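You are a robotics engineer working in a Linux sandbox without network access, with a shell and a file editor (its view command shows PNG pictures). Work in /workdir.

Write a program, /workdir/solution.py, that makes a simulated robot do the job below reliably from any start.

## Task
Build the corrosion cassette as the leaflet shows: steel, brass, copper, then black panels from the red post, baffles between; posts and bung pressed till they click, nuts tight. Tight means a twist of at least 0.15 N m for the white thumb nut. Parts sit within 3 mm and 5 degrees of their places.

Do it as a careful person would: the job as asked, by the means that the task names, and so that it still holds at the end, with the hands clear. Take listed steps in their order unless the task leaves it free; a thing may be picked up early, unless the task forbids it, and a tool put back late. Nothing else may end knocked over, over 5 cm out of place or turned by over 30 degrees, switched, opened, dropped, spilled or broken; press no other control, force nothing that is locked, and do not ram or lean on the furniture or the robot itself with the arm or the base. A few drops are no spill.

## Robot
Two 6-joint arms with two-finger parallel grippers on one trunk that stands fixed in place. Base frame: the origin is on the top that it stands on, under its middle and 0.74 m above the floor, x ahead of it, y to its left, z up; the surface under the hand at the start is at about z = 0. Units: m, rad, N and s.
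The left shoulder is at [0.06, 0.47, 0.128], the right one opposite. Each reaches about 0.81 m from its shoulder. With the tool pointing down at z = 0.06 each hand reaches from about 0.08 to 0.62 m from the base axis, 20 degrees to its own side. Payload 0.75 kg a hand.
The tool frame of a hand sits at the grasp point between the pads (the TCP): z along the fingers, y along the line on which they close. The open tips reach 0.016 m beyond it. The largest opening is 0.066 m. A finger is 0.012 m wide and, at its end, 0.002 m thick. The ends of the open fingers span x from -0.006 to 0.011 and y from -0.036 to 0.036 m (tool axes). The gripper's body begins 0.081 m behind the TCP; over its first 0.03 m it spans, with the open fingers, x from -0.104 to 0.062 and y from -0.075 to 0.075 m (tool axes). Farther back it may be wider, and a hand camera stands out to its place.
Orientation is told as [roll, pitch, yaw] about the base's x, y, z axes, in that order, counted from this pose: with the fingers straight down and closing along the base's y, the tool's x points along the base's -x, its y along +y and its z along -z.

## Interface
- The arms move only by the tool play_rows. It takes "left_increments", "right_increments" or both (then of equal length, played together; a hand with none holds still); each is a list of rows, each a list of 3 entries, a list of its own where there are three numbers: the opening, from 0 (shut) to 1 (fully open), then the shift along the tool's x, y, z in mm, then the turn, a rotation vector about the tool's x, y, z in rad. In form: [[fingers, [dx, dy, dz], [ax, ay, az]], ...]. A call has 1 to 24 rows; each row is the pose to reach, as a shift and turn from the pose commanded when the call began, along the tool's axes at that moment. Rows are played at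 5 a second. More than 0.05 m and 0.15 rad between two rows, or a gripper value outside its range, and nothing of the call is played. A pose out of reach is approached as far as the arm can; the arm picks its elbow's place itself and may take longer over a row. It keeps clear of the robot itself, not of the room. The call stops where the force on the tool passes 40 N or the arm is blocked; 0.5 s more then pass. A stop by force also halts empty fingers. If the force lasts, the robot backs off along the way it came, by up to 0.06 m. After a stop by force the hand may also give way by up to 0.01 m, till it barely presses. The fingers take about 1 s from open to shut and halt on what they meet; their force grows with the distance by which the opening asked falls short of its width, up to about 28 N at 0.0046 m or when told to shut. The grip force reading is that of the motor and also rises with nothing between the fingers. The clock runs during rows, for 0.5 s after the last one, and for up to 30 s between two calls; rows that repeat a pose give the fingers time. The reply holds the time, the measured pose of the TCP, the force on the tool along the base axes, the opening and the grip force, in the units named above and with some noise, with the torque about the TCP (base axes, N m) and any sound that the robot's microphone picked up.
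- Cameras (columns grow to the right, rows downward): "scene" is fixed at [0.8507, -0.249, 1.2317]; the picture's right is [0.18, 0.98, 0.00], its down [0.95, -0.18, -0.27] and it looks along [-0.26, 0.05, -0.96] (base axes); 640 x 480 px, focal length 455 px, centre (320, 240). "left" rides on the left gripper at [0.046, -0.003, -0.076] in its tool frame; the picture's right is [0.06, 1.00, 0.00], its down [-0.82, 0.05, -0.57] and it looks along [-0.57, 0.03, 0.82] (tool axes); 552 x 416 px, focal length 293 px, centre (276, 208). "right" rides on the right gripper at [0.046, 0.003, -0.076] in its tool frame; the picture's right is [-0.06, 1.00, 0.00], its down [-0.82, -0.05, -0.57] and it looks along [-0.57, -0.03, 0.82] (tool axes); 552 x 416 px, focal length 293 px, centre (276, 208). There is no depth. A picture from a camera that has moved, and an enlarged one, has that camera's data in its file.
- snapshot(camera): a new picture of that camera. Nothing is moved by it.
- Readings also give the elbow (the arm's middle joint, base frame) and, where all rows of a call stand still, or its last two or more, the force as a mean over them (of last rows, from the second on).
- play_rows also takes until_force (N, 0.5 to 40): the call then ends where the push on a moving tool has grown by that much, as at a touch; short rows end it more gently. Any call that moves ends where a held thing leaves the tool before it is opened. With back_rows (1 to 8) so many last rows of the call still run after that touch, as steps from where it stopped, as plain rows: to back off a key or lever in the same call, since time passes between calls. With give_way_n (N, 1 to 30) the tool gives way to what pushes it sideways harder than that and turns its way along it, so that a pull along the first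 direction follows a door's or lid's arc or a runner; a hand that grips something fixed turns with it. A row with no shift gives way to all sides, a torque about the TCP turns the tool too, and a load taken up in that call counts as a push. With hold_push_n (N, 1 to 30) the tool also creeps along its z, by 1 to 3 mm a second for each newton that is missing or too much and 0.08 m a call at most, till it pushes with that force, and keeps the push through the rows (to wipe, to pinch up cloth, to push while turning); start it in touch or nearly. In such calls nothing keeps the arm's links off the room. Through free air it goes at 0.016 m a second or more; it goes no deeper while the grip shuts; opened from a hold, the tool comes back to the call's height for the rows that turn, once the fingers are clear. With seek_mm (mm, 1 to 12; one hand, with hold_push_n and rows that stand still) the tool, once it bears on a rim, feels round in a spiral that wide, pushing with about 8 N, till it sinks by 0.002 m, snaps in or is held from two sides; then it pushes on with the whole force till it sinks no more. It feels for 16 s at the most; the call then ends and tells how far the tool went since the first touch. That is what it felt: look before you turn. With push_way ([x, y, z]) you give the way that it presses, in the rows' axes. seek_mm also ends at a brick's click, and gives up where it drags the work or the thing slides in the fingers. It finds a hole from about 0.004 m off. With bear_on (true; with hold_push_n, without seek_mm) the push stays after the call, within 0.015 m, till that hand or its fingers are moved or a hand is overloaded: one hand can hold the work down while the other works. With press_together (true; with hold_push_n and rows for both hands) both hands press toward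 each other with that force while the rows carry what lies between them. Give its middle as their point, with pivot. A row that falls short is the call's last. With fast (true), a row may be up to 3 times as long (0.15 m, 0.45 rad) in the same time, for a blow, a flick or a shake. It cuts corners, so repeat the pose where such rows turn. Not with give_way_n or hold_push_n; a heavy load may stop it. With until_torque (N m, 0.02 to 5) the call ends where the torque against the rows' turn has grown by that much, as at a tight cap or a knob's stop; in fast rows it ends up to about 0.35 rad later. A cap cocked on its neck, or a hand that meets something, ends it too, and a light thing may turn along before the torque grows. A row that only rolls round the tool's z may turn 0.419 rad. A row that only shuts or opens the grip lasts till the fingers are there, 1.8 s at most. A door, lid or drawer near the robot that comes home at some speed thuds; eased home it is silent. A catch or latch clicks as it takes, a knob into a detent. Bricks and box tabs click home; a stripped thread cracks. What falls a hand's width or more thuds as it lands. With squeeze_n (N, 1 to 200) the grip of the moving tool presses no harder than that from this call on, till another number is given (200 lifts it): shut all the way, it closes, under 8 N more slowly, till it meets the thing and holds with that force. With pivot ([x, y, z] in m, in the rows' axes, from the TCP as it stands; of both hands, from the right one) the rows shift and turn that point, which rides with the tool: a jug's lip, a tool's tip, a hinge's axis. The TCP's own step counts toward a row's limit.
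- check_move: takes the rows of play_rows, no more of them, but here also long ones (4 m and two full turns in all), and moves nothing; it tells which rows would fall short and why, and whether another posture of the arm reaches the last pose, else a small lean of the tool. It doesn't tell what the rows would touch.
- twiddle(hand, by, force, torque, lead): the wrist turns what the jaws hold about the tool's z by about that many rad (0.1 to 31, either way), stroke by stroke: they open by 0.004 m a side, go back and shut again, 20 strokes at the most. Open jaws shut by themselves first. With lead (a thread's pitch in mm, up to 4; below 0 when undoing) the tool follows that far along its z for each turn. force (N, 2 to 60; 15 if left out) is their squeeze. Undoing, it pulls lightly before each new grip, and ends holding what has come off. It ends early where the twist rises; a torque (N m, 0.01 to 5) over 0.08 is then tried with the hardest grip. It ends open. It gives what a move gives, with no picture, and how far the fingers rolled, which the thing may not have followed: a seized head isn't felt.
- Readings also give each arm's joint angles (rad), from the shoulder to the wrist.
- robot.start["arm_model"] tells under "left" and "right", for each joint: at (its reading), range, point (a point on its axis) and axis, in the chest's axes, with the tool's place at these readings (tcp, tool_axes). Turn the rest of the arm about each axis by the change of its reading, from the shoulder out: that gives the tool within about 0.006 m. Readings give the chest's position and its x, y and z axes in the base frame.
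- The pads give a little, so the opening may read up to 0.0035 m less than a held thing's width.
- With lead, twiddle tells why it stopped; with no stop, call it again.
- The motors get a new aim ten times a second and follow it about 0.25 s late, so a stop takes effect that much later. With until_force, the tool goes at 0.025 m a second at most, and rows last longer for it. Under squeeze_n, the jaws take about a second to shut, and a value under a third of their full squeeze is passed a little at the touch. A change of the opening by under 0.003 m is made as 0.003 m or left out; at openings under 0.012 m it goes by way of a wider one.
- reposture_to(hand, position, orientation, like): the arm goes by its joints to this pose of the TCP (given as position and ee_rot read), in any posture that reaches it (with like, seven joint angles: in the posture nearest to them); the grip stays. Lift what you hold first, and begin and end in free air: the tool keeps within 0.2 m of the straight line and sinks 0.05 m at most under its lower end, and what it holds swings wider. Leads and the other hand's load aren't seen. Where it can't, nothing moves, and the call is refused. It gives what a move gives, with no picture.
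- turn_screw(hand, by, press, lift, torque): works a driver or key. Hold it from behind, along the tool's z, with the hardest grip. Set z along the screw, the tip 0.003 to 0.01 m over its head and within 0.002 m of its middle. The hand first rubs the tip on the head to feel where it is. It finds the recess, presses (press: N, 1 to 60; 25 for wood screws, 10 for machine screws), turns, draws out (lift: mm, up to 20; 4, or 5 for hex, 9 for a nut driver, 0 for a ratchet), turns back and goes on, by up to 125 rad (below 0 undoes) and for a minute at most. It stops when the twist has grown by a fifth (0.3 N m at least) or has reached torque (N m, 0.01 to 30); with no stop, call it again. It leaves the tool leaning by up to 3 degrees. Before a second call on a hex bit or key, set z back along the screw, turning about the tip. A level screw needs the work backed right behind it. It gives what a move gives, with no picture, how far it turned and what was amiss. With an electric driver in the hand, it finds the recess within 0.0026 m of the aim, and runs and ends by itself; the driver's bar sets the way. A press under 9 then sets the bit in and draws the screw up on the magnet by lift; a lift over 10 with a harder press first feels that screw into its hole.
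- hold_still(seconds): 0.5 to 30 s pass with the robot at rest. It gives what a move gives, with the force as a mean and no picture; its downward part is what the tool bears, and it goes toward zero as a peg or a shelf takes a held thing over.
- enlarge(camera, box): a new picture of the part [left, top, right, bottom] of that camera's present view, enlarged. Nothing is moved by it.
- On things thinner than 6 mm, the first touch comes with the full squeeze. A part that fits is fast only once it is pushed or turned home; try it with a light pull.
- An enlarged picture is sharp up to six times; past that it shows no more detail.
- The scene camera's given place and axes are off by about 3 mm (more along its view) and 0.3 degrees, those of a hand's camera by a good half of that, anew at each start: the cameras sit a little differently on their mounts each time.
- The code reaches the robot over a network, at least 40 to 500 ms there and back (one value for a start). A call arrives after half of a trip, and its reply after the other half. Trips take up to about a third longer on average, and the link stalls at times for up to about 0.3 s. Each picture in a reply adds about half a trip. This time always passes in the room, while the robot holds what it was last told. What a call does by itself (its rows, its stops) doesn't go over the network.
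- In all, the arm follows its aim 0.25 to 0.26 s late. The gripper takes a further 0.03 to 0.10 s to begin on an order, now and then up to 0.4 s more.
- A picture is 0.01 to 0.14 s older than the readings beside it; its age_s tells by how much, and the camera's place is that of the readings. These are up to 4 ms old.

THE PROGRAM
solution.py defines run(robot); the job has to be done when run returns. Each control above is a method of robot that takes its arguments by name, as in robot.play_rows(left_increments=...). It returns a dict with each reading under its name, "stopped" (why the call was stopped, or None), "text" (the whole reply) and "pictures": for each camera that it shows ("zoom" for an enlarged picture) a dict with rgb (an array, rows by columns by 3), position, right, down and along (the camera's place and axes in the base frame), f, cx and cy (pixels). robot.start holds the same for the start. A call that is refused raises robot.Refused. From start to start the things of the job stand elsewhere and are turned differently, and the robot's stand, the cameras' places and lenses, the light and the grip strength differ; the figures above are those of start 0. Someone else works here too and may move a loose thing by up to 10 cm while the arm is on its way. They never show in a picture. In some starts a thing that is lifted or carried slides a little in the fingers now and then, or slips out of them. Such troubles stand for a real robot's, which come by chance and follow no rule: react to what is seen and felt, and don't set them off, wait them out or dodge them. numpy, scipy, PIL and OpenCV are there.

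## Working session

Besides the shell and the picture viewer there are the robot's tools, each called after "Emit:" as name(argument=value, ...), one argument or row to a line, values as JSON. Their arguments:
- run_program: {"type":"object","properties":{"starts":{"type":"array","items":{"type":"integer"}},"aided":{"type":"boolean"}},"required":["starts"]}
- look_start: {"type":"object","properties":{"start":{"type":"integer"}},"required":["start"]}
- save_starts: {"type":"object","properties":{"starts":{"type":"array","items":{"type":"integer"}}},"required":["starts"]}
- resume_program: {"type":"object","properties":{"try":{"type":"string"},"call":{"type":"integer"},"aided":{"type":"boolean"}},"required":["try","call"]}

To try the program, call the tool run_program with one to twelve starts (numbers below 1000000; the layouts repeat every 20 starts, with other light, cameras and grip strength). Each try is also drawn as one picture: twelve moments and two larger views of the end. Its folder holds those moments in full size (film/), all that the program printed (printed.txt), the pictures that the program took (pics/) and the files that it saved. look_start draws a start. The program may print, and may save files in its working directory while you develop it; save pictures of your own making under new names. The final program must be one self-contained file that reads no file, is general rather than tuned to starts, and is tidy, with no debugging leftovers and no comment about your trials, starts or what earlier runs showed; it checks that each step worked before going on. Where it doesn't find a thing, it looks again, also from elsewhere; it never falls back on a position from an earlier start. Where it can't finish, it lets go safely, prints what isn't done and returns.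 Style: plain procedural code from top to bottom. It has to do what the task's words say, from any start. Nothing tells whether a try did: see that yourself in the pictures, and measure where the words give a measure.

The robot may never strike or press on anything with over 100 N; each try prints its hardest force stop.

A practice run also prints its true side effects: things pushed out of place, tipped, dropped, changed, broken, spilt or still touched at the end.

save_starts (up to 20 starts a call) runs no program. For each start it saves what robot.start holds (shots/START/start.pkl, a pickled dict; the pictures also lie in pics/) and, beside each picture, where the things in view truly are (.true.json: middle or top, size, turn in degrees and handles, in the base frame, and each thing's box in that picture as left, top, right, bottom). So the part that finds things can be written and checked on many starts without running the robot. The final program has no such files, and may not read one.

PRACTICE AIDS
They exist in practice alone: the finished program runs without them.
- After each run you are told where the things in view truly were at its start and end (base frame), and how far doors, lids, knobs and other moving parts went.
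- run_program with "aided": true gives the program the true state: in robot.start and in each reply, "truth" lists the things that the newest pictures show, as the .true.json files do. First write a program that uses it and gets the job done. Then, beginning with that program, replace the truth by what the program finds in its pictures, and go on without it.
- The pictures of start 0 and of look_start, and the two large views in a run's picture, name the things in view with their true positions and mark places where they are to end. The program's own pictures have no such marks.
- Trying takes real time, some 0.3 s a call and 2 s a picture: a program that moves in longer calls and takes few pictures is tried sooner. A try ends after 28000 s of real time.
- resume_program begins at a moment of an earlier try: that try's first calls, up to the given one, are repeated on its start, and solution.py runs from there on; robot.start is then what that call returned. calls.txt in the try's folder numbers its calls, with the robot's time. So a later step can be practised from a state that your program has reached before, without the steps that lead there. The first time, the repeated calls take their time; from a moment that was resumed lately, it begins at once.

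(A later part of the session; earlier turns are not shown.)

```bash
cd /workdir/dev; cat p8_find.py p9d_run.py
```

```text
# ---------------------------------------------------------------- finding things by their colours

TABLE = np.array([0.79, 0.765, 0.69])
COLOURS = dict(  # ranges of hue, saturation and value, once the table has been given its own colour
    red=(-12, 13, 0.4, 1, 0.2, 2), green=(105, 158, 0.2, 1, 0.15, 2), orange=(16, 38, 0.33, 1, 0.5, 2),
    blue=(200, 230, 0.28, 1, 0.2, 2), purple=(238, 310, 0.25, 1, 0.15, 2), teal=(165, 196, 0.24, 1, 0.25, 2),
    brass=(42, 66, 0.42, 1, 0.2, 2), copper=(10, 30, 0.45, 1, 0.1, 1), black=(0, 360, 0, 1, 0, 0.26),
    white=(0, 360, 0, 0.11, 0.6, 2), steel=(0, 360, 0, 0.3, 0.26, 0.72), grey=(0, 360, 0, 0.11, 0.2, 0.68),
    paper=(0, 360, 0, 0.07, 0.55, 2), table=(25, 70, 0.07, 0.25, 0.55, 2), dark=(0, 360, 0, 1, 0, 0.62))
WORK_AREA = np.array([(x, y, 0) for x in np.arange(0.2, 0.75, 0.02) for y in np.arange(-0.66, 0.67, 0.02)])


def survey():
    """The scene camera's view of the work area, put together from enlarged pictures."""
    zoom, tile = 3.2, np.array([200, 150])
    whole = take_picture("scene")
    rgb = cv2.resize(whole["rgb"], None, fx=zoom, fy=zoom, interpolation=cv2.INTER_CUBIC)
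    centre = (whole["centre"] + 0.5) * zoom - 0.5
    pixels = project(whole, WORK_AREA)
    pixels = pixels[inside(whole, pixels)]
    first = np.floor(pixels.min(0))
    for cell in np.unique((pixels - first) // (tile - 4), axis=0):
        part = take_picture("scene", first + cell * (tile - 4) + [0 * tile, tile])
        scale = zoom * whole["f"] / part["f"]
        warp = np.c_[scale * np.eye(2), centre - scale * part["centre"]]
        x0, y0, x1, y1 = np.r_[warp[:, 2], warp[:, 2] + scale * np.array(part["rgb"].shape[1::-1])].clip(0).astype(int)
        gain = rgb[y0:y1, x0:x1].mean((0, 1)) / part["rgb"].mean((0, 1))
        evened = (part["rgb"] * gain).clip(0, 255).astype(np.uint8)
        cv2.warpAffine(evened, warp, rgb.shape[1::-1], rgb, cv2.INTER_LINEAR, cv2.BORDER_TRANSPARENT)
    view = dict(whole, rgb=rgb, f=zoom * whole["f"], centre=centre)
    balance(view)
    return view


def balance(view):
    """Give a view its colours as hue, saturation and value, by the colour of the table in it."""
    points = WORK_AREA[inside(view, project(view, WORK_AREA)) & ((WORK_AREA - view["T"][:3, 3]) @ view["T"][:3, 2] > 0.05)]
    bare = ~hidden(points, view["T"][:3, 3], screens_for(view["camera"], ()), 5 * MM) & (points[:, 0] < 0.7)
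    colours = sample(view["rgb"], project(view, points[None, bare if bare.sum() > 10 else slice(None)]))[0]
    colours = colours[colours[:, 0] >= np.median(colours[:, 0]) * 0.85]
    white = np.median(colours, 0) / TABLE
    smooth = cv2.GaussianBlur(view["rgb"], (0, 0), 0.8)
    view["hsv"] = cv2.cvtColor((smooth / white).astype(np.float32), cv2.COLOR_RGB2HSV)
    view["masks"], view["scale"] = {}, view["f"] * MM / view["T"][2, 3] * -view["T"][2, 2]


def stands_out(view):
    """Where a view differs from its surroundings in tint or brightness."""
    small = cv2.resize(view["rgb"], None, fx=0.25, fy=0.25, interpolation=cv2.INTER_AREA)
    around = cv2.resize(cv2.medianBlur(small, 2 * int(view["f"] * 8 * MM) + 1), view["rgb"].shape[1::-1])
    red, green, blue = cv2.split(cv2.GaussianBlur(tone_of(view["rgb"]) - tone_of(around), (0, 0), 1.2))
    return (np.abs(blue - red) > 0.035) | (np.abs(green) > 0.13)


def mask_of(view, colour, blur=0):
    """Where a view shows a colour, blurred by about so many millimetres."""
    masks = view["masks"]
    if (colour, 0) not in masks:
        h0, h1, s0, s1, v0, v1 = COLOURS[colour]
        h, s, v = cv2.split(view["hsv"])
        mask = ((h - h0) % 360 <= h1 - h0) & (s >= s0) & (s <= s1) & (v >= v0) & (v <= v1)
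        masks[colour, 0] = (mask & stands_out(view) if colour in ("white", "steel", "grey") else mask).astype(np.float32)
    if (colour, blur) not in masks:
        masks[colour, blur] = cv2.GaussianBlur(masks[colour, 0], (0, 0), view["scale"] * blur)
    return masks[colour, blur]


def crop(view, points):
    """The part of a large view round these points."""
    pixels = project(refresh(view), points)
    x0, y0 = np.clip(pixels.min(0) - 80, 0, np.array(view["rgb"].shape[1::-1]) - 20).astype(int)
    x1, y1 = np.maximum(pixels.max(0) + 80, [x0 + 20, y0 + 20]).astype(int)
    rgb = view["rgb"][y0:y1, x0:x1]
    return dict(view, rgb=rgb, tone=tone_of(rgb), blurred={}, centre=view["centre"] - [x0, y0])


def likeness(view, pattern, frames, blur=0.7):
    """How well a pattern of (points, colour, weight) matches the view at each frame; at most one."""
    total = 0
    for points, colour, weight in pattern:
        pixels = project(view, apply(frames, points))
        total = total + weight * (sample(mask_of(view, colour, blur), pixels)[..., 0] * inside(view, pixels, 0)).mean(-1)
    return total / sum(weight for _, _, weight in pattern if weight > 0)


def hunt(view, colour, points, rate, pose, size, rest=None):
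    """Search the work area for the frames that rate best, with some of the points on the colour. Best first."""
    rows, columns = np.nonzero(mask_of(view, colour)[::2, ::2] > 0.5)
    pixels = np.c_[columns, rows] * 2
    pixels = pixels[(np.abs(on_level(view, pixels, 0.01) - WORK_AREA.mean(0)) < [0.34, 0.72, 1]).all(1)]
    if not len(pixels):
        return []
    count = min(8000, 1000 + 3 * len(pixels))
    frames = frame(about(Z, RANDOM.uniform(0, 2 * np.pi, count))) @ pose
    anchors = apply(frames, points[RANDOM.integers(len(points), size=count), None])[:, 0]
    pixels = pixels[RANDOM.integers(len(pixels), size=count)]
    for _ in range(3 if rest else 1):
        frames[:, :2, 3] = (on_level(view, pixels, anchors[:, 2:] + frames[:, 2:3, 3]) - anchors)[:, :2]
        frames = rest(frames) if rest else frames
    for step, keep in ((0, 200), (16, 120), (12, 80), (10, 60), (8, 40), (6, 30), (5, 30), (4, 30), (3, 30), (2, 30), (1, 30)):
        tries = np.repeat(frames[:, None], 20 if step else 1, 1)
        noise = RANDOM.normal(size=tries.shape[:2] + (3,)) * step * MM * RANDOM.choice([0.3, 1], tries.shape[:2] + (3,))
        noise[:, 0] = 0
        tries[..., :3, :3] = about(Z, noise[..., 2] / size) @ tries[..., :3, :3]
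        tries[..., :2, 3] += noise[..., :2]
        tries = rest(tries) if rest else tries
        scores = rate(tries.reshape(-1, 4, 4), 0.7 if 0 < step < 4 else 2 if 0 < step < 8 else min(6, round(size * 150))).reshape(tries.shape[:2])
        frames, scores = tries[np.arange(len(tries)), scores.argmax(1)], scores.max(1)
        order = np.argsort(-scores)
        cells = np.c_[frames[order, :2, 3] // max(0.7 * size, 0.025), np.rint(frames[order, :2, :2].reshape(-1, 4) * 1.2)]
        order = order[np.sort(np.unique(cells, axis=0, return_index=True)[1])][:keep]
        frames, scores = frames[order], scores[order]
    return list(zip(frames, scores))


def patch(xs, ys, zs):
    return np.array([(x, y, z) for x in xs for y in ys for z in zs]) * MM


def set_fixture(name, form, view, pattern, size):
    """Find one of the large things that stand flat on the table; of its likely places the edges decide."""
    hits, fits = hunt(view, pattern[0][1], pattern[0][0], lambda T, blur: likeness(view, pattern, T, blur), np.eye(4), size), []
    middle = form["bounds"][0].mean(0) * [1, 1, 0]
    for T in [T @ frame(turn(Z, spin), middle) @ frame(p=-middle) for T, _ in hits[:3] for spin in (0, 180)]:
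        T, _, share, _ = fit([crop(view, apply(T, form["corners"]))], [(form, np.eye(4))], T,
                             upright_doubt(T, [5, 5, 0.1], [0.02, 0.02, 2]), things([name]))
        fits.append((likeness(view, pattern, T[None])[0] + 0.5 * share, T))
    score, T = max(fits + [(0.55, np.eye(4))], key=lambda pair: pair[0])
    set_node(name, T, upright_doubt(T, [8, 8, 0.15], [0.03, 0.03, 2]), form=form)
    NODES[name]["known"] = score > 0.55 and bool(measure(name, crop(view, corners_of(name)), 0.35))
    return NODES[name]["known"]


def find_fixtures(view):
    """Find the base by its rings, the two boards by their colours and the leaflet by its paper."""
    base = [(ring_points(13.4, 18, -148) * MM, "red", 1), (ring_points(13.4, 18, 148) * MM, "green", 1),
            (ring_points(9.4, 18, -80, -48) * MM, "orange", 1), (patch(range(-120, 121, 30), (-55, 0, 55), [18]), "table", -1)]
    rim = np.r_[patch((-88, 88), range(-120, 190, 20), [6]), patch(range(-80, 81, 20), (188,), [6])]
    beyond = np.r_[patch((-104, 104), range(-120, 190, 20), [0]), patch(range(-80, 81, 20), (-146, 204), [0])]
    rack = [(rim, "teal", 2), (beyond, "teal", -2), (patch((18, 30, 42), [152], (30, 42)), "purple", 0.7),
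            (patch(range(-75, -10, 15), (135, 155, 175), [6]), "teal", 1), (patch((-63, -21, 21, 63), (-85, -65), [55]), "teal", -1)]
    board = [(patch([x], [y], range(28, 85, 6)), colour, 1) for (x, y), colour in zip(CUPS, ("red", "green"))]
    board += [(patch(range(-135, 136, 15), (-6, 6), [26]), "table", -1), (patch(range(-135, 136, 15), (-6, 6), [26]), "blue", -1)]
    border = np.r_[patch([0], (-205, 205), range(10, 290, 20)), patch([0], range(-200, 201, 20), (6, 292))]
    beyond = np.r_[patch([0], (-220, 220), range(10, 200, 20)), patch([0], range(-200, 201, 20), (-14,))]
    leaflet = [(apply(SHEET, border), "paper", 2), (apply(SHEET, beyond), "table", 1),
               (apply(SHEET, patch([0], range(45, 190, 20), (25, 40, 55))), "dark", 1)]
    wanted = (("base", BASE, base, 0.15), ("rack", RACK, rack, 0.15), ("board", BOARD, board, 0.1), ("leaflet", LEAFLET, leaflet, 0.2))
    return all([is_known(name) or set_fixture(name, form, view, pattern, size) for name, form, pattern, size in wanted])


def is_known(name):
    return NODES.get(name, {}).get("known", False)


def add_part(name, kind, colour, parent=None, T=np.eye(4), spread=doubt(1, 1)):
    set_node(name, T, spread, parent, kind=KINDS[kind], form=KINDS[kind]["form"], colour=colour, known=bool(parent))


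def let_rest(kind, frames):
    """Lower or raise frames of a part until it rests on what is there."""
    points = apply(frames, kind["hull"])
    return moved(frames, (relief_at(points)[..., 0] * MM - points[..., 2]).max(-1)[..., None] * Z)


def without_known(view, colour):
    """The view with a colour wiped where the leaflet, an arm or a known thing of that colour stands."""
    mask = mask_of(view, colour).copy()
    names = [name for name, node in NODES.items() if is_known(name) and (node.get("colour") == colour or name == "leaflet")]
    covers = [(NODES[name]["form"], where(name)) for name in names] + arm_things("left") + arm_things("right")
    outlines = [apply(T, body["corners"]) for form, T in covers for body in form["solids"]]
    for ring, x, y in (("red", -148, 0), ("green", 148, 0), ("orange", -80, -48)):
        if ring == colour:
            outlines.append(apply(where("base"), ring_points(17 if y == 0 else 12, 18, x, y) * MM))
    for corners in outlines:
        hull = cv2.convexHull(np.rint(project(view, corners)).astype(np.int32))
        cv2.fillConvexPoly(mask, hull, 0)
        cv2.polylines(mask, [hull], True, 0, 5)
    return dict(view, masks={(colour, 0): mask})


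def fills_outline(view, colour, points, frames, blur=0.7):
    """How well a colour fills the outline of a body at each frame, and stops there."""
    pixels = project(view, apply(frames, points))
    ways = ring_points(1, 0, n=20)[:, :2]
    rim = np.take_along_axis(pixels, (pixels @ ways.T).argmax(1)[..., None], 1)
    rim = np.concatenate([rim, (rim + np.roll(rim, 1, 1)) / 2], 1)
    out = np.r_[ways, unit(ways + np.roll(ways, 1, 0))] * MM * view["f"] / np.linalg.norm(
        frames[:, None, :3, 3:] - view["T"][:3, 3:], axis=2)
    body, within, beyond = (sample(mask_of(view, colour, blur), p)[..., 0].mean(1)
                            for p in (pixels, rim - 1.5 * out, rim + (1.5 + blur) * out))
    return (body + within) / 2 - 1.2 * beyond


def likely_frames(name, view):
    """Where a part may lie, in any of its ways, best first. Its colour tells where to look, its edges decide."""
    kind, colour = NODES[name]["kind"], NODES[name]["colour"]
    wiped, hits, fits = without_known(refresh(view), colour), [], []
    for pose in kind["rests"]:
        found = hunt(wiped, colour, kind["hull"], lambda T, blur: fills_outline(wiped, colour, kind["hull"], T, blur), pose,
                     kind["size"], lambda T: let_rest(kind, T))
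        spots = np.array([apply(T, kind["middle"]) for T, _ in found])
        hits += [hit for k, hit in enumerate(found) if (np.linalg.norm(spots[:k] - spots[k], axis=1) > 0.03).all()][:4]
    for T, score in hits:
        middle, part = apply(T, kind["middle"]), crop(view, apply(T, kind["hull"]))
        for spin in (0, 180) if score > max(0.2, max(score for _, score in hits) - 0.25) else ():
            guess = frame(turn(Z, spin), middle) @ moved(T, -middle)
            spread = upright_doubt(guess, [2, 2, 1.5], np.degrees(np.array([1.5, 1.5, 3]) * MM / kind["size"]).clip(1, 7))
            guess, _, share, count = fit([part], [(kind["form"], np.eye(4))], guess, spread, things(), most=900)
            fits.append((fills_outline(wiped, colour, kind["hull"], guess[None])[0], count * (share - 0.55), count, guess, spread))
    longest = max([entry[2] for entry in fits] + [1])
    return [entry[3:] for entry in sorted(fits, key=lambda entry: -entry[0] - 1.5 * entry[1] / longest)]


def find_loose(name, view):
    """Search the whole work area for a part, and check the find in an enlarged picture."""
    NODES[name]["known"] = False
    map_room()
    for guess, spread in likely_frames(name, view)[:2]:
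        set_node(name, inv(where("scene lens")) @ guess, spread, "scene lens")
        if measure(name, picture_of("scene", corners_of(name)), 0.6, doubt(8, 3)):
            attach(name, None)
            NODES[name]["known"] = True
            break
    return NODES[name]["known"]


PANEL_LOOKS = dict(steel=(170, 0.2, 0.33), brass=(54, 0.68, 0.47), copper=(20, 0.78, 0.22), black=(174, 0.17, 0.11),
                   white=(75, 0.08, 0.72))
PANEL_ORDER = ("steel", "steel", "white", "brass", "brass", "white", "copper", "copper", "white", "black", "black")


def colour_code(hsv):
    hue, saturation, value = np.moveaxis(np.asarray(hsv, float), -1, 0)
    return np.stack([saturation * np.cos(np.radians(hue)) / 0.14, saturation * np.sin(np.radians(hue)) / 0.14,
                     np.log(value + 0.02) / 0.33], -1)


def note_colour(name, view):
    """Keep the colour that a panel shows in a view, and whether its edges are there."""
    eye, T = refresh(view)["T"][:3, 3], where(name)
    points = apply(T, patch([1.5 * np.sign(apply(inv(T), eye)[0])], range(-20, 21, 5), range(25, 56, 5)))
    points = points[inside(view, project(view, points)) & ~hidden(points, eye, screens_for(view["camera"], [name]), 2 * MM)]
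    if len(points) > 5:
        x, y = np.rint(project(view, points)).astype(int).T
        weight = len(points) * (unit(eye - T[:3, 3]) @ T[:3, 0]) ** 2 + 0.01
        NODES[name]["looks"].append((np.median(colour_code(view["hsv"][y, x]), 0), weight))
    found = try_fit(name, crop(view, corners_of(name)))
    NODES[name]["shares"].append((found["share"], found["count"] + 0.01))


def sort_panels(view):
    """Give the kit's eleven colours to the slots of the rack that match them best; one slot is empty."""
    names = [f"panel {k}" for k in range(len(RACK_SLOTS))]
    costs = np.zeros((len(names), len(names)))
    for row, name in zip(costs, names):
        note_colour(name, view)
        code, there = (np.average([value for value, _ in notes], 0, [weight for _, weight in notes])
                       for notes in (NODES[name]["looks"], NODES[name]["shares"]))
        row[:-1] = [np.linalg.norm(code - colour_code(PANEL_LOOKS[colour])) ** 1.5 for colour in PANEL_ORDER]
        row[-1] = 40 * there
    for name, column in zip(names, linear_sum_assignment(costs)[1]):
        NODES[name].update(colour=(*PANEL_ORDER, None)[column], known=column < len(PANEL_ORDER))


def find_parts(view):
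    """Note the parts that stand in their holders, and search for those that lie loose."""
    leaning = doubt([0.4, 1.5, 0.1], [0.5, 1.5, 0.7])
    for k, (x, y) in enumerate(RACK_SLOTS):
        add_part(f"panel {k}", "panel", None, "rack", shift(x, y, 6), leaning)
        NODES[f"panel {k}"].update(looks=[(np.zeros(3), 1e-6)], shares=[])
    sort_panels(view)
    add_part("tag", "tag", "purple", "rack", shift(30, 152, 6), doubt([0.7, 0.4, 0.1], [1.5, 0.5, 0.7]))
    add_part("keeper", "keeper", "grey", "board", shift(0, 0, 14), doubt([1.5, 1.5, 0.2], [0.3, 0.1, 0.5]))
    for colour, (x, y) in zip(("red", "green"), CUPS):
        add_part(colour + " post", "post", colour, "board", shift(x, y, 20), doubt([0.5, 0.5, 0.2], [1, 1, 3]))
    for name in ("keeper", "red post", "green post", "tag"):
        NODES[name]["known"] = measure(name, crop(view, corners_of(name)), 0.45) is not False
    for name, colour in (("rail 1", "blue"), ("rail 2", "blue"), ("nut 1", "white"), ("nut 2", "white"), ("bung", "orange")):
        add_part(name, name.split()[0], colour)
        find_loose(name, view)


def get_bearings(hand):
    """A few looks from different sides tell how an arm truly stands against its readings."""
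    own, sure = ("board" if hand == "left" else "rack"), False
    learn_lens(hand)
    for name, azimuth in (("base", 130), (own, 70), (own, 250), ("base", 60), (own, 0), ("base", 180)):
        way = turn(Z, SIDE[hand] * azimuth) @ unit([1, 0, 1.1])
        plate = apply(where(name), NODES[name]["form"]["solids"][0]["corners"]) + 0.01 * Z
        plate = (plate + plate.mean(0)) / 2
        if not aim_camera(hand, [plate], 0.28, lambda ways: 6 * (1 - ways @ way), list(NODES)):
            continue
        view = take_picture(hand)
        if not sure:
            parts = [(form, inv(where("base")) @ T) for form, T in things(["leaflet"])]
            found = try_fit("base", view, parts=parts, screens=finger_things(hand))
            if found["share"] < 0.55 or found["count"] < 100:
                continue
            believe(found, doubt(1.5, 0.5))
        sure = any([measure(other, view) for other in ("base", own, "keeper", "rail 1", "rail 2") if is_known(other)])
        if sure and name == "rack":
            balance(view)
            sort_panels(view)
    return sure


def take_stock():
    """Move both arms out of the view, find everything, and let each arm get its bearings."""
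    for hand in HANDS:
        lifted = joints(hand) + [0, -0.25, 0.1, 0, 0, 0]
        play(hand, in_rows(hand, np.array([joints(hand), lifted, resting_posture(hand)])))
    for _ in range(3):
        view = survey()
        if find_fixtures(view):
            break
    else:
        raise Trouble("the base, the boards or the leaflet cannot be seen")
    find_parts(view)
    map_room()
    for hand in HANDS:
        if not (get_bearings(hand) or get_bearings(hand)):
            raise Trouble(f"the {hand} camera does not show the work")
        rest(hand)


# ---------------------------------------------------------------- the job

def steps():
    """The leaflet's steps in their order: the colour and kind of each part, and its place on the base."""
    return ([("orange", "bung", shift(-80, -48, 18)), ("blue", "rail", shift(0, -24, 18)),
             ("blue", "rail", shift(0, 24, 18) @ frame(turn(Z, 180)))]
            + [(colour, "panel", shift(x, 0, 26)) for colour, x in zip(PANEL_ORDER, SLOTS)]
            + [("red", "post", shift(-148, 0, 18)), ("green", "post", shift(148, 0, 18)), ("grey", "keeper", shift(0, 0, 87))]
            + [("white", "nut", shift(x, 0, 99)) for x in (-148, 148)] + [("purple", "tag", shift(70, -52, 18))])


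def parts_left(colour=None, kind=None):
    return [name for name, node in NODES.items() if node.get("colour") and not node.get("done")
            and (kind is None or node["colour"] == colour and node["kind"] is KINDS[kind])]


def do_step(colour, kind, goal):
    names = [name for name in parts_left(colour, kind) if is_known(name)]
    if not names:
        raise Trouble(f"no {colour} {kind} is to be seen")
    name = bring(names, moved(goal, THREAD * Z) if kind == "nut" else goal)
    if kind == "nut":
        screw_down(name, goal)
    set_node(name, frame(NODES[name]["place"][:3, :3], goal[:3, 3]), doubt(0.3, 0.5), "base", fast=kind in ("rail", "post"), done=True)


def draw_back():
    """Bring both arms out of the work and to rest, with what they hold."""
    for hand in HANDS:
        if not ARM[hand]["holds"]:
            set_fingers(hand, max(ARM[hand]["opening"], ARM[hand]["width"] + SLACK))
    map_room()
    for hand in sorted(HANDS, key=lambda hand: bool(ARM[hand]["holds"])):
        if room_for(hand, joints(hand)[None])[0] < 10 * MM and not ARM[hand]["holds"]:
            back_off(hand)
        rest(hand)


def take_stock_again():
    """After a mishap, see what has moved and find it again."""
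    draw_back()
    view = survey()
    for name in FIXTURES:
        after_contact(name)
        NODES[name]["known"] = measure(name, crop(view, corners_of(name)), 0.5, doubt(6, 2)) is not False
    if not find_fixtures(view):
        raise Trouble("the base or a board cannot be seen")
    for name in parts_left():
        if NODES[name]["parent"] in HANDS:
            continue
        loose = NODES[name]["parent"] is None
        if is_known(name) and measure(name, crop(view, corners_of(name)), 0.6 if loose else 0.4) is False:
            NODES[name]["known"] = False
    for name in parts_left():
        if not is_known(name):
            NODES[name].pop("place", None)
            find_loose(name, view)


def let_go_safely():
    """Lay down what the hands still hold, and leave the arms clear of the work."""
    for hand in HANDS:
        name = ARM[hand]["holds"]
        if name:
            map_room()
            spots = free_spots(dict(NODES[name]["kind"], steady=3))
            spots = spots[:, None] @ NODES[name]["kind"]["turns"]
            cost, at = least(tool_costs(hand, tool_for(name, spots), NODES[name]["width"] + GAPE))
            if np.isfinite(cost):
                set_down(name, spots[at])
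    draw_back()


def run(robot):
    begin(robot)
    left, reason = steps(), None
    try:
        take_stock()
        mishaps = 0
        while left and mishaps < 7:
            try:
                if mishaps:
                    take_stock_again()
                do_step(*left[0])
                left, mishaps = left[1:], 0
            except (Trouble, robot.Refused) as trouble:
                reason, mishaps = trouble, mishaps + 1
                for name in parts_left(*left[0][:2]):
                    NODES[name]["misses"] = 0.7 * mishaps
        let_go_safely()
    except (Trouble, robot.Refused) as trouble:
        reason = trouble
    if left:
        print(f"Stopped, as {reason}. Not done:", ", ".join(f"{colour} {kind}" for colour, kind, _ in left))
    else:
        print("The cassette is built.")
```

```bash
cd /workdir/dev; cat e9.py dbg.py go.py mk.sh u.py ed.py
```

```text
def brief(x):
    if isinstance(x,np.ndarray): return ''
    if isinstance(x,(float,np.floating)): return round(float(x),4)
    return x if isinstance(x,(str,int,bool,range,type(None),np.bool_)) else ''
def wrap(fn,after=None):
    f=globals()[fn]
    def g(*a,**k):
        say('>',fn,*[brief(x) for x in a])
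        try: r=f(*a,**k)
        except Trouble as e:
            if not getattr(e,'said',0): say('TROUBLE',e);e.said=1;print(len(LOG),'trouble:',e)
            raise
        if after: say('<',fn,brief(r),*after(r,*a))
        return r
    globals()[fn]=g
def offs(n,g):
    o,t=offset_of(n,g);return np.round(o*1e3,1),round(t,1)
def tilt(h): return f'tilt {angle(where(h)[:3,2],-Z):.0f} bend {joints(h)[2]:.2f}'
wrap('close_in',lambda r,h,n,g,w:(tilt(h),'w',ARM[h]['width']*1e3,np.round(step_of(inv(where(h))@where(n)@g)[:3]*1e3,1)))
wrap('hand_over');wrap('set_down');wrap('take_stock_again');wrap('screw_down');wrap('find_loose',lambda r,n,v:(np.round(where(n)[:3,3]*1e3),np.round(where(n)[:3,2],2)))
wrap('lower',lambda r,n,g,a:(*offs(n,g),tilt(NODES[n]['parent'])))
wrap('insert',lambda r,n,g:offs(n,g));wrap('push_home',lambda r,n,f:offs(n,NODES[n]['place']))
wrap('bear_down',lambda r,h,p,f:(LINK['clicks'],));wrap('twist_taken',lambda r,*a:())
wrap('rule_out_lookalikes',lambda r,n,v:(np.round(where(n)[:3,3]*1e3),np.round(where(n)[:3,2],2),round(heading(where(n)[:3,0]))))
_bs=best_stroke
def best_stroke(s):
    r=_bs(s);say('stroke',r[0],round(angle(r[1][:3,2],-Z)),r[2],r[3]);return r
_sw=sweep
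def sweep(hand,name,grip,first,last,*a,**k):
    r=_sw(hand,name,grip,first,last,*a,**k)
    if last<first: say('  sweep',first,last,LINK['reply'][hand+'_wrist_torque'][2],round(NODES[name]['T'][2,3]*1e3-99,1))
    return r
_do=do_step
def do_step(colour,kind,goal):
    k=[i for i,s in enumerate(ALL) if np.allclose(s[2],goal)][0]
    say('STEP',k,colour,kind,'t',LINK['reply']['time_s'],'real',round(time.time()-T0));snap_state(f'b{k}_{len(LOG)}');save_txt()
    _do(colour,kind,goal)
_again=take_stock_again
def take_stock_again():
    snap_state(f'm_{len(LOG)}');_again()
def save_txt(): open('log.txt','w').write('\n'.join(TXT)+'\n')
ALL=steps()
if TODO: steps=lambda:[ALL[k] for k in TODO]
if STATE:
    begin=restore
    take_stock=(lambda:take_stock_again()) if MISHAP else lambda:None
_run=run
def run(robot):
    try: _run(robot)
    except Exception: print(traceback.format_exc()[-900:]);say(traceback.format_exc())
    finally:
        say('time',time.time()-T0)
        try:
            for k in range(3): picture_of('scene',apply(where('base'),patch((-170+k*110,-50+k*110),(-64,64),(0,120))))
        finally: save()


# ---- dev logging
import pickle, time, copy, traceback
LOG=[];TXT=[];T0=time.time()
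def say(*a):
    TXT.append(f'[{len(LOG)}] '+' '.join(str(np.round(x,2).tolist()) if isinstance(x,(np.ndarray,float,np.floating)) else str(x) for x in a))
_call=call
def call(control,**a):
    r=_call(control,**a)
    e=dict(name=control,args=a,r={k:v for k,v in r.items() if k!='pictures'},n=len(LOG),last={k:v for k,v in LINK['reply'].items() if k not in('pictures','text','truth')},fits=[])
    e['pics']={k:{**p,'rgb':cv2.imencode('.jpg',p['rgb'][:,:,::-1],[1,93])[1]} for k,p in r.get('pictures',{}).items()} or None
    e['arm']={h:{k:copy.copy(ARM[h][k]) for k in('q','aim','lag','lead','opening','holds','width')} for h in HANDS}
    e['where']={k:where(k) for k in NODES if 'joints' not in k};e['known']=[k for k in NODES if NODES[k].get('known')]
    e['offsets']={h:NODES[h+' joints']['offsets'] for h in HANDS}
    LOG.append(e)
    if r.get('stopped'): say('STOP',r['stopped'])
    if 'heard' in r.get('text',''): say('SOUND',[l for l in r['text'].split('\n') if 'heard' in l])
    return r
_try_fit=try_fit
def try_fit(name,view,*a,**k):
    f=_try_fit(name,view,*a,**k)
    if LOG and LOG[-1]['pics']: LOG[-1]['fits'].append(dict(name=name,rel=inv(view['T'])@f['T'],share=f['share'],count=f['count'],step=f['step'],info=f['information']))
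    return f
_measure=measure;TAKEN=[];_believe=believe
def believe(found,*a):
    TAKEN.append(found);_believe(found,*a)
def measure(name,view,*a,**k):
    TAKEN.clear();n0=len(LOG[-1]['fits']);r=_measure(name,view,*a,**k)
    if LOG[-1]['fits'] and r is not None:
        f=TAKEN[0] if TAKEN else LOG[-1]['fits'][n0]
        if TAKEN and f['share']!=LOG[-1]['fits'][n0]['share']: say('  STRAY from',LOG[-1]['fits'][n0]['share'])
        LOG[-1]['fits'][n0:]=[g for g in LOG[-1]['fits'][n0:] if g['share']==f['share']][:1]
        say('  fit',view['camera'],name,r,f['share'],f['count'],np.round(f['step'][:3]*1e3,1),np.round(np.degrees(f['step'][3:]),1))
    return r
def save():
    open('log.txt','w').write('\n'.join(TXT)+'\n');pickle.dump(dict(log=LOG,start=LINK['robot'].start if not STATE else None),open('log.pkl','wb'))
def snap_state(name='state'):
    keep=lambda d:{k:v for k,v in d.items() if k not in('kind','form')}
    pickle.dump(dict(n=len(LOG),nodes={k:keep(v) for k,v in NODES.items()},P=BELIEF['P'],arm=ARM,reply={k:v for k,v in LINK['reply'].items() if k not in('pictures','truth')},first={k:dict({a:b for a,b in v.items() if a!='rgb'},shape=v['rgb'].shape) for k,v in LINK['first pictures'].items()}),open(name+'.pkl','wb'))
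def restore(robot):
    import base64,zlib
    S=pickle.loads(zlib.decompress(base64.b64decode(STATE)))
    LINK.update({'robot':robot,'first pictures':{k:dict(v,rgb=np.zeros(v['shape'],np.uint8)) for k,v in S['first'].items()},'reply':S['reply'],'clicks':0})
    NODES.clear();NODES.update(S['nodes']);BELIEF['P']=S['P'];ARM.update(S['arm'])
    for n,v in NODES.items():
        w=n.split()
        if n in('base','rack','board','leaflet'): v['form']=dict(base=BASE,rack=RACK,board=BOARD,leaflet=LEAFLET)[n]
        elif 'colour' in v: v['kind']=KINDS[w[0]] if w[0] in KINDS else KINDS[w[-1]];v['form']=v['kind']['form']
    LOG.extend(dict(pics=None,name='old',n=k,fits=[]) for k in range(S['n']))
    call('hold_still',seconds=0.5);map_room()
# usage: go.py 'TODO expr' [run state] [extra files]  -> builds ../solution.py ; prints the call to resume from
import sys,glob,pickle,base64,zlib,os
a=sys.argv[1:];todo=a.pop(0);extra=[x for x in a if x.endswith('.py')] or ['e9.py'];a=[x for x in a if not x.endswith('.py')];st=None
if a:
    f=sorted(glob.glob(f'/workdir/runs/{a[0]}*/{a[1]}*.pkl'))[0];b=open(f,'rb').read();st=base64.b64encode(zlib.compress(b)).decode()
    print('resume try',f.split('/')[3],'call',pickle.loads(b)['n'])
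open('/workdir/dev/_cfg.py','w').write(f'\nSTATE={st!r}\nTODO={todo}\nMISHAP={bool(a) and a[1][0]=="m"}\n')
os.system('/workdir/dev/mk.sh _cfg.py dbg.py '+' '.join(extra))
#!/bin/bash
# usage: mk.sh extra files...  -> ../solution.py
cd /workdir/dev; cat $(ls p[0-9]*.py) "$@" > ../solution.py; python3 -m pyflakes ../solution.py 2>/dev/null | head; python3 -c "import ast;ast.parse(open('../solution.py').read())"
import glob,pickle,types,sys
from PIL import Image
from scipy.optimize import least_squares
for _f in sorted(glob.glob('/workdir/dev/p[0-9]*.py')): exec(compile(open(_f).read(),_f,'exec'))
np.set_printoptions(linewidth=200,suppress=True,precision=2)
def load(run):
    f=sorted(glob.glob(f'/workdir/runs/{run}*/log.pkl'))[0]
    D=pickle.load(open(f,'rb'));begin(types.SimpleNamespace(start=D['start'])) if D['start'] else shot(int(f.split('start')[-1].split('/')[0].split('_')[0])%20);return D['log']
def pic(e):
    p=dict(list(e['pics'].values())[0])
    if p['rgb'].ndim<3: p['rgb']=cv2.imdecode(p['rgb'],1)[:,:,::-1].copy()
    return p
def vw(e): return view_of(pic(e),e['where'][e['args']['camera']+' lens'])
def sheet(ims,name='a',cols=3,scale=1):
    ims=[cv2.resize(i,None,fx=scale,fy=scale,interpolation=cv2.INTER_AREA if scale<1 else cv2.INTER_CUBIC) if scale!=1 else i for i in ims]
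    h=max(i.shape[0] for i in ims);w=max(i.shape[1] for i in ims)
    W=np.zeros((h*((len(ims)+cols-1)//cols),w*cols,3),np.uint8)
    for k,i in enumerate(ims):
        W[h*(k//cols):h*(k//cols)+i.shape[0],w*(k%cols):w*(k%cols)+i.shape[1]]=i
    Image.fromarray(W).save('/workdir/pics/'+name+'.png')
def overlay(view,things,screens=(),scale=1,col=(255,0,255),im=None):
    if im is None: im=cv2.resize(view['rgb'],None,fx=scale,fy=scale,interpolation=cv2.INTER_CUBIC).copy()
    pts,_=visible_edges(view,things,screens,4000)
    for u in project(view,pts):
        cv2.circle(im,tuple(np.rint((u+0.5)*scale-0.5).astype(int).tolist()),0 if scale<2 else 1,col,-1)
    return im
def label(im,t):
    im=np.ascontiguousarray(im);cv2.putText(im,str(t),(4,16),0,.5,(0,0,0),3);cv2.putText(im,str(t),(4,16),0,.5,(255,255,0),1);return im
def plot(series,name='a',w=700,h=200,cols=2):
    ims=[]
    for title,ys in series:
        im=np.full((h,w,3),255,np.uint8);lo=min(np.min(y) for y in ys);hi=max(np.max(y) for y in ys)+1e-9
        for y,c in zip(ys,[(255,0,0),(0,0,255),(0,160,0),(0,0,0)]):
            P=np.c_[np.linspace(5,w-5,len(y)),h-5-(np.array(y)-lo)/(hi-lo)*(h-25)].astype(np.int32)
            cv2.polylines(im,[P],False,c,1,cv2.LINE_AA)
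            for p in P: cv2.circle(im,tuple(p.tolist()),2,c,-1)
        cv2.putText(im,f'{title} [{lo:.1f},{hi:.1f}]',(5,14),0,.5,(0,0,0));cv2.rectangle(im,(0,0),(w-1,h-1),(0,0,0));ims.append(im)
    sheet(ims,name,cols)
def scatter(series,name='a',w=420,h=300,cols=3):
    ims=[]
    for title,x,y in series:
        im=np.full((h,w,3),255,np.uint8);x=np.array(x);y=np.array(y)
        for a,b in zip(x,y): cv2.circle(im,(int(5+(a-x.min())/(np.ptp(x)+1e-9)*(w-10)),int(h-5-(b-y.min())/(np.ptp(y)+1e-9)*(h-25))),2,(200,0,0),-1)
        cv2.putText(im,f'{title} x[{x.min():.1f},{x.max():.1f}] y[{y.min():.1f},{y.max():.1f}]',(5,14),0,.45,(0,0,0));cv2.rectangle(im,(0,0),(w-1,h-1),(0,0,0));ims.append(im)
    sheet(ims,name,cols)
def shot(i): 
    s=pickle.load(open(f'/workdir/shots/{i}/start.pkl','rb'));begin(types.SimpleNamespace(start=s));return s
def surv(i):
    D=pickle.load(open(sorted(glob.glob(f'/workdir/runs/*_start{i}/survey.pkl'))[-1],'rb'))
    begin(types.SimpleNamespace(start=D['start']));take_readings(D['last'])
    v=dict(rgb=cv2.imdecode(D['rgb'],1)[:,:,::-1].copy(),f=D['f'],centre=D['centre'],T=D['T'],camera='scene',creep=np.eye(4));balance(v);return v
def area(v,w=900):
    c=crop(v,WORK_AREA)['rgb'];return cv2.resize(c,None,fx=w/c.shape[1],fy=w/c.shape[1],interpolation=cv2.INTER_AREA)
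DEBUG=True
def form_of(n):
    w=n.split()
    return dict(base=BASE,rack=RACK,board=BOARD,leaflet=LEAFLET).get(n) or (KINDS[w[0]] if w[0] in KINDS else KINDS[w[-1]])['form']
def show(L,ids,cols=3,scale=1,prior=False,name='a'):
    ims=[]
    for k in ids:
        e=L[k];v=vw(e);v['T']=np.eye(4);im=v['rgb'].copy()
        for f in e['fits']:
            if f['name'] in HANDS: continue
            if prior: im=overlay(v,[(form_of(f['name']),f['rel']@inv(frame_of(f['step'])))],col=(0,255,255),im=im)
            im=overlay(v,[(form_of(f['name']),f['rel'])],im=im)
        if scale!=1: im=cv2.resize(im,None,fx=scale,fy=scale,interpolation=cv2.INTER_AREA)
        ims.append(label(im,f"{k} {e['args']['camera']} "+' '.join(f"{f['name']}:{f['share']:.2f}" for f in e['fits'][:3])))
    sheet(ims,name,cols)
def pics_in(L,a=0,b=10**9): return [e['n'] for e in L if e['pics'] and e['name'] in('snapshot','enlarge') and a<=e['n']<=b]
def at_call(run,state,L=None,k=None):
    """belief of a saved state, with the frames and arms as they were at call k"""
    S=pickle.load(open(sorted(glob.glob(f'/workdir/runs/{run}*/{state}*.pkl'))[0],'rb'))
    NODES.clear();NODES.update(S['nodes']);BELIEF['P']=S['P'];ARM.update(S['arm'])
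    for n,v in NODES.items():
        if n in('base','rack','board','leaflet'): v['form']=form_of(n)
        elif 'colour' in v: w=n.split();v['kind']=KINDS[w[0]] if w[0] in KINDS else KINDS[w[-1]];v['form']=v['kind']['form']
    if k:
        e=L[k]
        for h in HANDS: ARM[h].update(e['arm'][h]);NODES[h+' joints']['offsets']=e['offsets'][h]
        for h in HANDS:
            if ARM[h]['holds']: NODES[ARM[h]['holds']]['parent']=h
        for n in e['where']:
            if n not in HANDS and 'lens' not in n: NODES[n]['T']=inv(where(NODES[n]['parent']))@e['where'][n]
    map_room()
def sub(f,*pairs):
    s=open(f).read()
    for a,b in zip(pairs[::2],pairs[1::2]):
        assert s.count(a)==1,(f,a,s.count(a));s=s.replace(a,b)
    open(f,'w').write(s)
def func(f,name,new):
    s=open(f).read();a=s.index('def '+name+'(');b=s.find('\n\n\n',a);b=len(s.rstrip()) if b<0 else b
    open(f,'w').write(s[:a]+new.strip('\n')+s[b:])
```

Emit:
run_program(
  starts=[100,102,105,109],
)

```text
start 100: the program ran to its end; ended at 223 s after 117 calls; force stops 0; side effects: none; picture: runs/022_start100/film.png
truly, at the start (base frame, m): cassette base middle [0.49, -0.013, 0.016], turned 85.0 degrees; slotted rail middle [0.582, 0.216, 0.017], turned 178.0 degrees; slotted rail middle [0.515, 0.274, 0.017], turned 180.0 degrees; steel panel middle [0.55, -0.279, 0.036], turned 90.0 degrees; steel panel middle [0.625, -0.321, 0.036], turned 90.0 degrees; white baffle middle [0.475, -0.363, 0.036], turned 90.0 degrees; brass panel middle [0.625, -0.237, 0.036], turned 90.0 degrees; brass panel middle [0.475, -0.321, 0.036], turned 90.0 degrees; white baffle middle [0.55, -0.363, 0.036], turned 90.0 degrees; copper panel middle [0.625, -0.363, 0.036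], turned 90.0 degrees; copper panel middle [0.55, -0.237, 0.036], turned 90.0 degrees; white baffle middle [0.475, -0.279, 0.036], turned 90.0 degrees; anodised panel middle [0.625, -0.279, 0.036], turned 90.0 degrees; anodised panel middle [0.55, -0.321, 0.036], turned 90.0 degrees; keeper bar middle [0.516, 0.32, 0.02], turned 180.0 degrees; purple lot tag middle [0.398, -0.27, 0.027], turned 90.0 degrees
truly, at the end (base frame, m): cassette base middle [0.49, -0.013, 0.016], turned 85.0 degrees; slotted rail middle [0.582, 0.216, 0.017], turned 178.0 degrees; slotted rail middle [0.515, 0.274, 0.017], turned 180.0 degrees; steel panel middle [0.55, -0.279, 0.036], turned 90.0 degrees; steel panel middle [0.625, -0.321, 0.036], turned 90.0 degrees; white baffle middle [0.475, -0.363, 0.036], turned 90.0 degrees; brass panel middle [0.625, -0.237, 0.036], turned 90.0 degrees; brass panel middle [0.475, -0.321, 0.036], turned 90.0 degrees; white baffle middle [0.55, -0.363, 0.036], turned 90.0 degrees; copper panel middle [0.625, -0.363, 0.036], turned 90.0 degrees; copper panel middle [0.55, -0.237, 0.036], turned 90.0 degrees; white baffle middle [0.475, -0.279, 0.036], turned 90.0 degrees; anodised panel middle [0.625, -0.279, 0.036], turned 90.0 degrees; anodised panel middle [0.55, -0.321, 0.036], turned 90.0 degrees; keeper bar middle [0.516, 0.32, 0.02], turned 180.0 degrees; purple lot tag middle [0.398, -0.27, 0.027], turned 90.0 degrees
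The cassette is built.

start 102: the program ran to its end; ended at 267 s after 110 calls; force stops 0; side effects: none; picture: runs/022_start102/film.png
truly, at the start (base frame, m): cassette base middle [0.457, -0.149, 0.016], turned 94.0 degrees; slotted rail middle [0.275, 0.32, 0.011], turned 15.0 degrees; slotted rail middle [0.465, 0.124, 0.017], turned 180.0 degrees; steel panel middle [0.5, -0.429, 0.036], turned 90.0 degrees; steel panel middle [0.575, -0.471, 0.036], turned 90.0 degrees; white baffle middle [0.425, -0.513, 0.036], turned 90.0 degrees; brass panel middle [0.575, -0.387, 0.036], turned 90.0 degrees; brass panel middle [0.425, -0.471, 0.036], turned 90.0 degrees; white baffle middle [0.5, -0.513, 0.036], turned 90.0 degrees; copper panel middle [0.575, -0.513, 0.036], turned 90.0 degrees; copper panel middle [0.5, -0.387, 0.036], turned 90.0 degrees; white baffle middle [0.425, -0.429, 0.036], turned 90.0 degrees; anodised panel middle [0.575, -0.429, 0.036], turned 90.0 degrees; anodised panel middle [0.5, -0.471, 0.036], turned 90.0 degrees; keeper bar middle [0.466, 0.17, 0.02], turned 180.0 degrees; purple lot tag middle [0.348, -0.42, 0.027], turned 90.0 degrees
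truly, at the end (base frame, m): cassette base middle [0.457, -0.149, 0.016], turned 94.0 degrees; slotted rail middle [0.275, 0.32, 0.011], turned 15.0 degrees; slotted rail middle [0.465, 0.124, 0.017], turned 180.0 degrees; steel panel middle [0.5, -0.43, 0.036], turned 90.0 degrees; steel panel middle [0.575, -0.472, 0.036], turned 90.0 degrees; white baffle middle [0.425, -0.514, 0.036], turned 90.0 degrees; brass panel middle [0.575, -0.388, 0.036], turned 90.0 degrees; brass panel middle [0.425, -0.472, 0.036], turned 90.0 degrees; white baffle middle [0.5, -0.514, 0.036], turned 90.0 degrees; copper panel middle [0.575, -0.514, 0.036], turned 90.0 degrees; copper panel middle [0.5, -0.391, 0.036], turned 90.0 degrees; white baffle middle [0.425, -0.43, 0.036], turned 90.0 degrees; anodised panel middle [0.575, -0.43, 0.036], turned 90.0 degrees; anodised panel middle [0.5, -0.472, 0.036], turned 90.0 degrees; keeper bar middle [0.466, 0.17, 0.02], turned 180.0 degrees; purple lot tag middle [0.348, -0.421, 0.027], turned 90.0 degrees
The cassette is built.

start 105: the program ran to its end; ended at 224 s after 114 calls; force stops 0; side effects: none; picture: runs/022_start105/film.png
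truly, at the start (base frame, m): cassette base middle [0.474, 0.06, 0.016], turned 109.0 degrees; slotted rail middle [0.636, 0.12, 0.011], turned 84.0 degrees; slotted rail middle [0.515, 0.324, 0.017], turned 180.0 degrees; steel panel middle [0.55, -0.229, 0.036], turned 90.0 degrees; steel panel middle [0.625, -0.271, 0.036], turned 90.0 degrees; white baffle middle [0.475, -0.313, 0.036], turned 90.0 degrees; brass panel middle [0.625, -0.187, 0.036], turned 90.0 degrees; brass panel middle [0.475, -0.271, 0.036], turned 90.0 degrees; white baffle middle [0.55, -0.313, 0.036], turned 90.0 degrees; copper panel middle [0.625, -0.313, 0.036], turned 90.0 degrees; white baffle middle [0.475, -0.229, 0.036], turned 90.0 degrees; anodised panel middle [0.625, -0.229, 0.036], turned 90.0 degrees; anodised panel middle [0.55, -0.271, 0.036], turned 90.0 degrees; keeper bar middle [0.516, 0.37, 0.02], turned 180.0 degrees; purple lot tag middle [0.398, -0.22, 0.027], turned 90.0 degrees; red post middle [0.395, 0.422, 0.061], turned 90.0 degrees
truly, at the end (base frame, m): cassette base middle [0.474, 0.06, 0.016], turned 109.0 degrees; slotted rail middle [0.636, 0.12, 0.011], turned 84.0 degrees; slotted rail middle [0.515, 0.324, 0.017], turned 180.0 degrees; steel panel middle [0.55, -0.229, 0.036], turned 90.0 degrees; steel panel middle [0.625, -0.271, 0.036], turned 90.0 degrees; white baffle middle [0.475, -0.313, 0.036], turned 90.0 degrees; brass panel middle [0.475, -0.271, 0.036], turned 90.0 degrees; white baffle middle [0.55, -0.313, 0.036], turned 90.0 degrees; copper panel middle [0.625, -0.313, 0.036], turned 90.0 degrees; white baffle middle [0.475, -0.229, 0.036], turned 90.0 degrees; anodised panel middle [0.625, -0.229, 0.036], turned 90.0 degrees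; anodised panel middle [0.55, -0.271, 0.036], turned 90.0 degrees; keeper bar middle [0.516, 0.37, 0.02], turned 180.0 degrees; purple lot tag middle [0.398, -0.22, 0.027], turned 90.0 degrees; red post middle [0.395, 0.422, 0.061], turned 90.0 degrees; white thumb nut middle [0.522, 0.422, 0.017], turned 90.0 degrees
The cassette is built.

start 109: the program ran to its end; ended at 167 s after 95 calls; force stops 0; side effects: none; picture: runs/022_start109/film.png
truly, at the start (base frame, m): cassette base middle [0.483, -0.016, 0.016], turned 90.0 degrees; slotted rail middle [0.515, 0.232, 0.017], turned 180.0 degrees; slotted rail middle [0.515, 0.274, 0.017], turned 180.0 degrees; steel panel middle [0.55, -0.279, 0.036], turned 90.0 degrees; steel panel middle [0.625, -0.321, 0.036], turned 90.0 degrees; white baffle middle [0.475, -0.363, 0.036], turned 90.0 degrees; brass panel middle [0.625, -0.237, 0.036], turned 90.0 degrees; brass panel middle [0.475, -0.321, 0.036], turned 90.0 degrees; white baffle middle [0.55, -0.363, 0.036], turned 90.0 degrees; copper panel middle [0.625, -0.363, 0.036], turned 90.0 degrees; copper panel middle [0.55, -0.237, 0.036], turned 90.0 degrees; white baffle middle [0.475, -0.279, 0.036], turned 90.0 degrees; anodised panel middle [0.625, -0.279, 0.036], turned 90.0 degrees; anodised panel middle [0.55, -0.321, 0.036], turned 90.0 degrees; keeper bar middle [0.516, 0.32, 0.02], turned 180.0 degrees; purple lot tag middle [0.398, -0.27, 0.027], turned 90.0 degrees
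truly, at the end (base frame, m): cassette base middle [0.483, -0.016, 0.016], turned 90.0 degrees; slotted rail middle [0.515, 0.232, 0.017], turned 180.0 degrees; slotted rail middle [0.515, 0.274, 0.017], turned 180.0 degrees; steel panel middle [0.55, -0.279, 0.036], turned 90.0 degrees; steel panel middle [0.625, -0.321, 0.036], turned 90.0 degrees; white baffle middle [0.475, -0.363, 0.036], turned 90.0 degrees; brass panel middle [0.625, -0.237, 0.036], turned 90.0 degrees; brass panel middle [0.475, -0.321, 0.036], turned 90.0 degrees; white baffle middle [0.55, -0.363, 0.036], turned 90.0 degrees; copper panel middle [0.625, -0.363, 0.036], turned 90.0 degrees; copper panel middle [0.55, -0.237, 0.036], turned 90.0 degrees; white baffle middle [0.475, -0.279, 0.036], turned 90.0 degrees; anodised panel middle [0.625, -0.279, 0.036], turned 90.0 degrees; anodised panel middle [0.55, -0.321, 0.036], turned 90.0 degrees; keeper bar middle [0.516, 0.32, 0.02], turned 180.0 degrees; purple lot tag middle [0.398, -0.27, 0.027], turned 90.0 degrees
The cassette is built.
```

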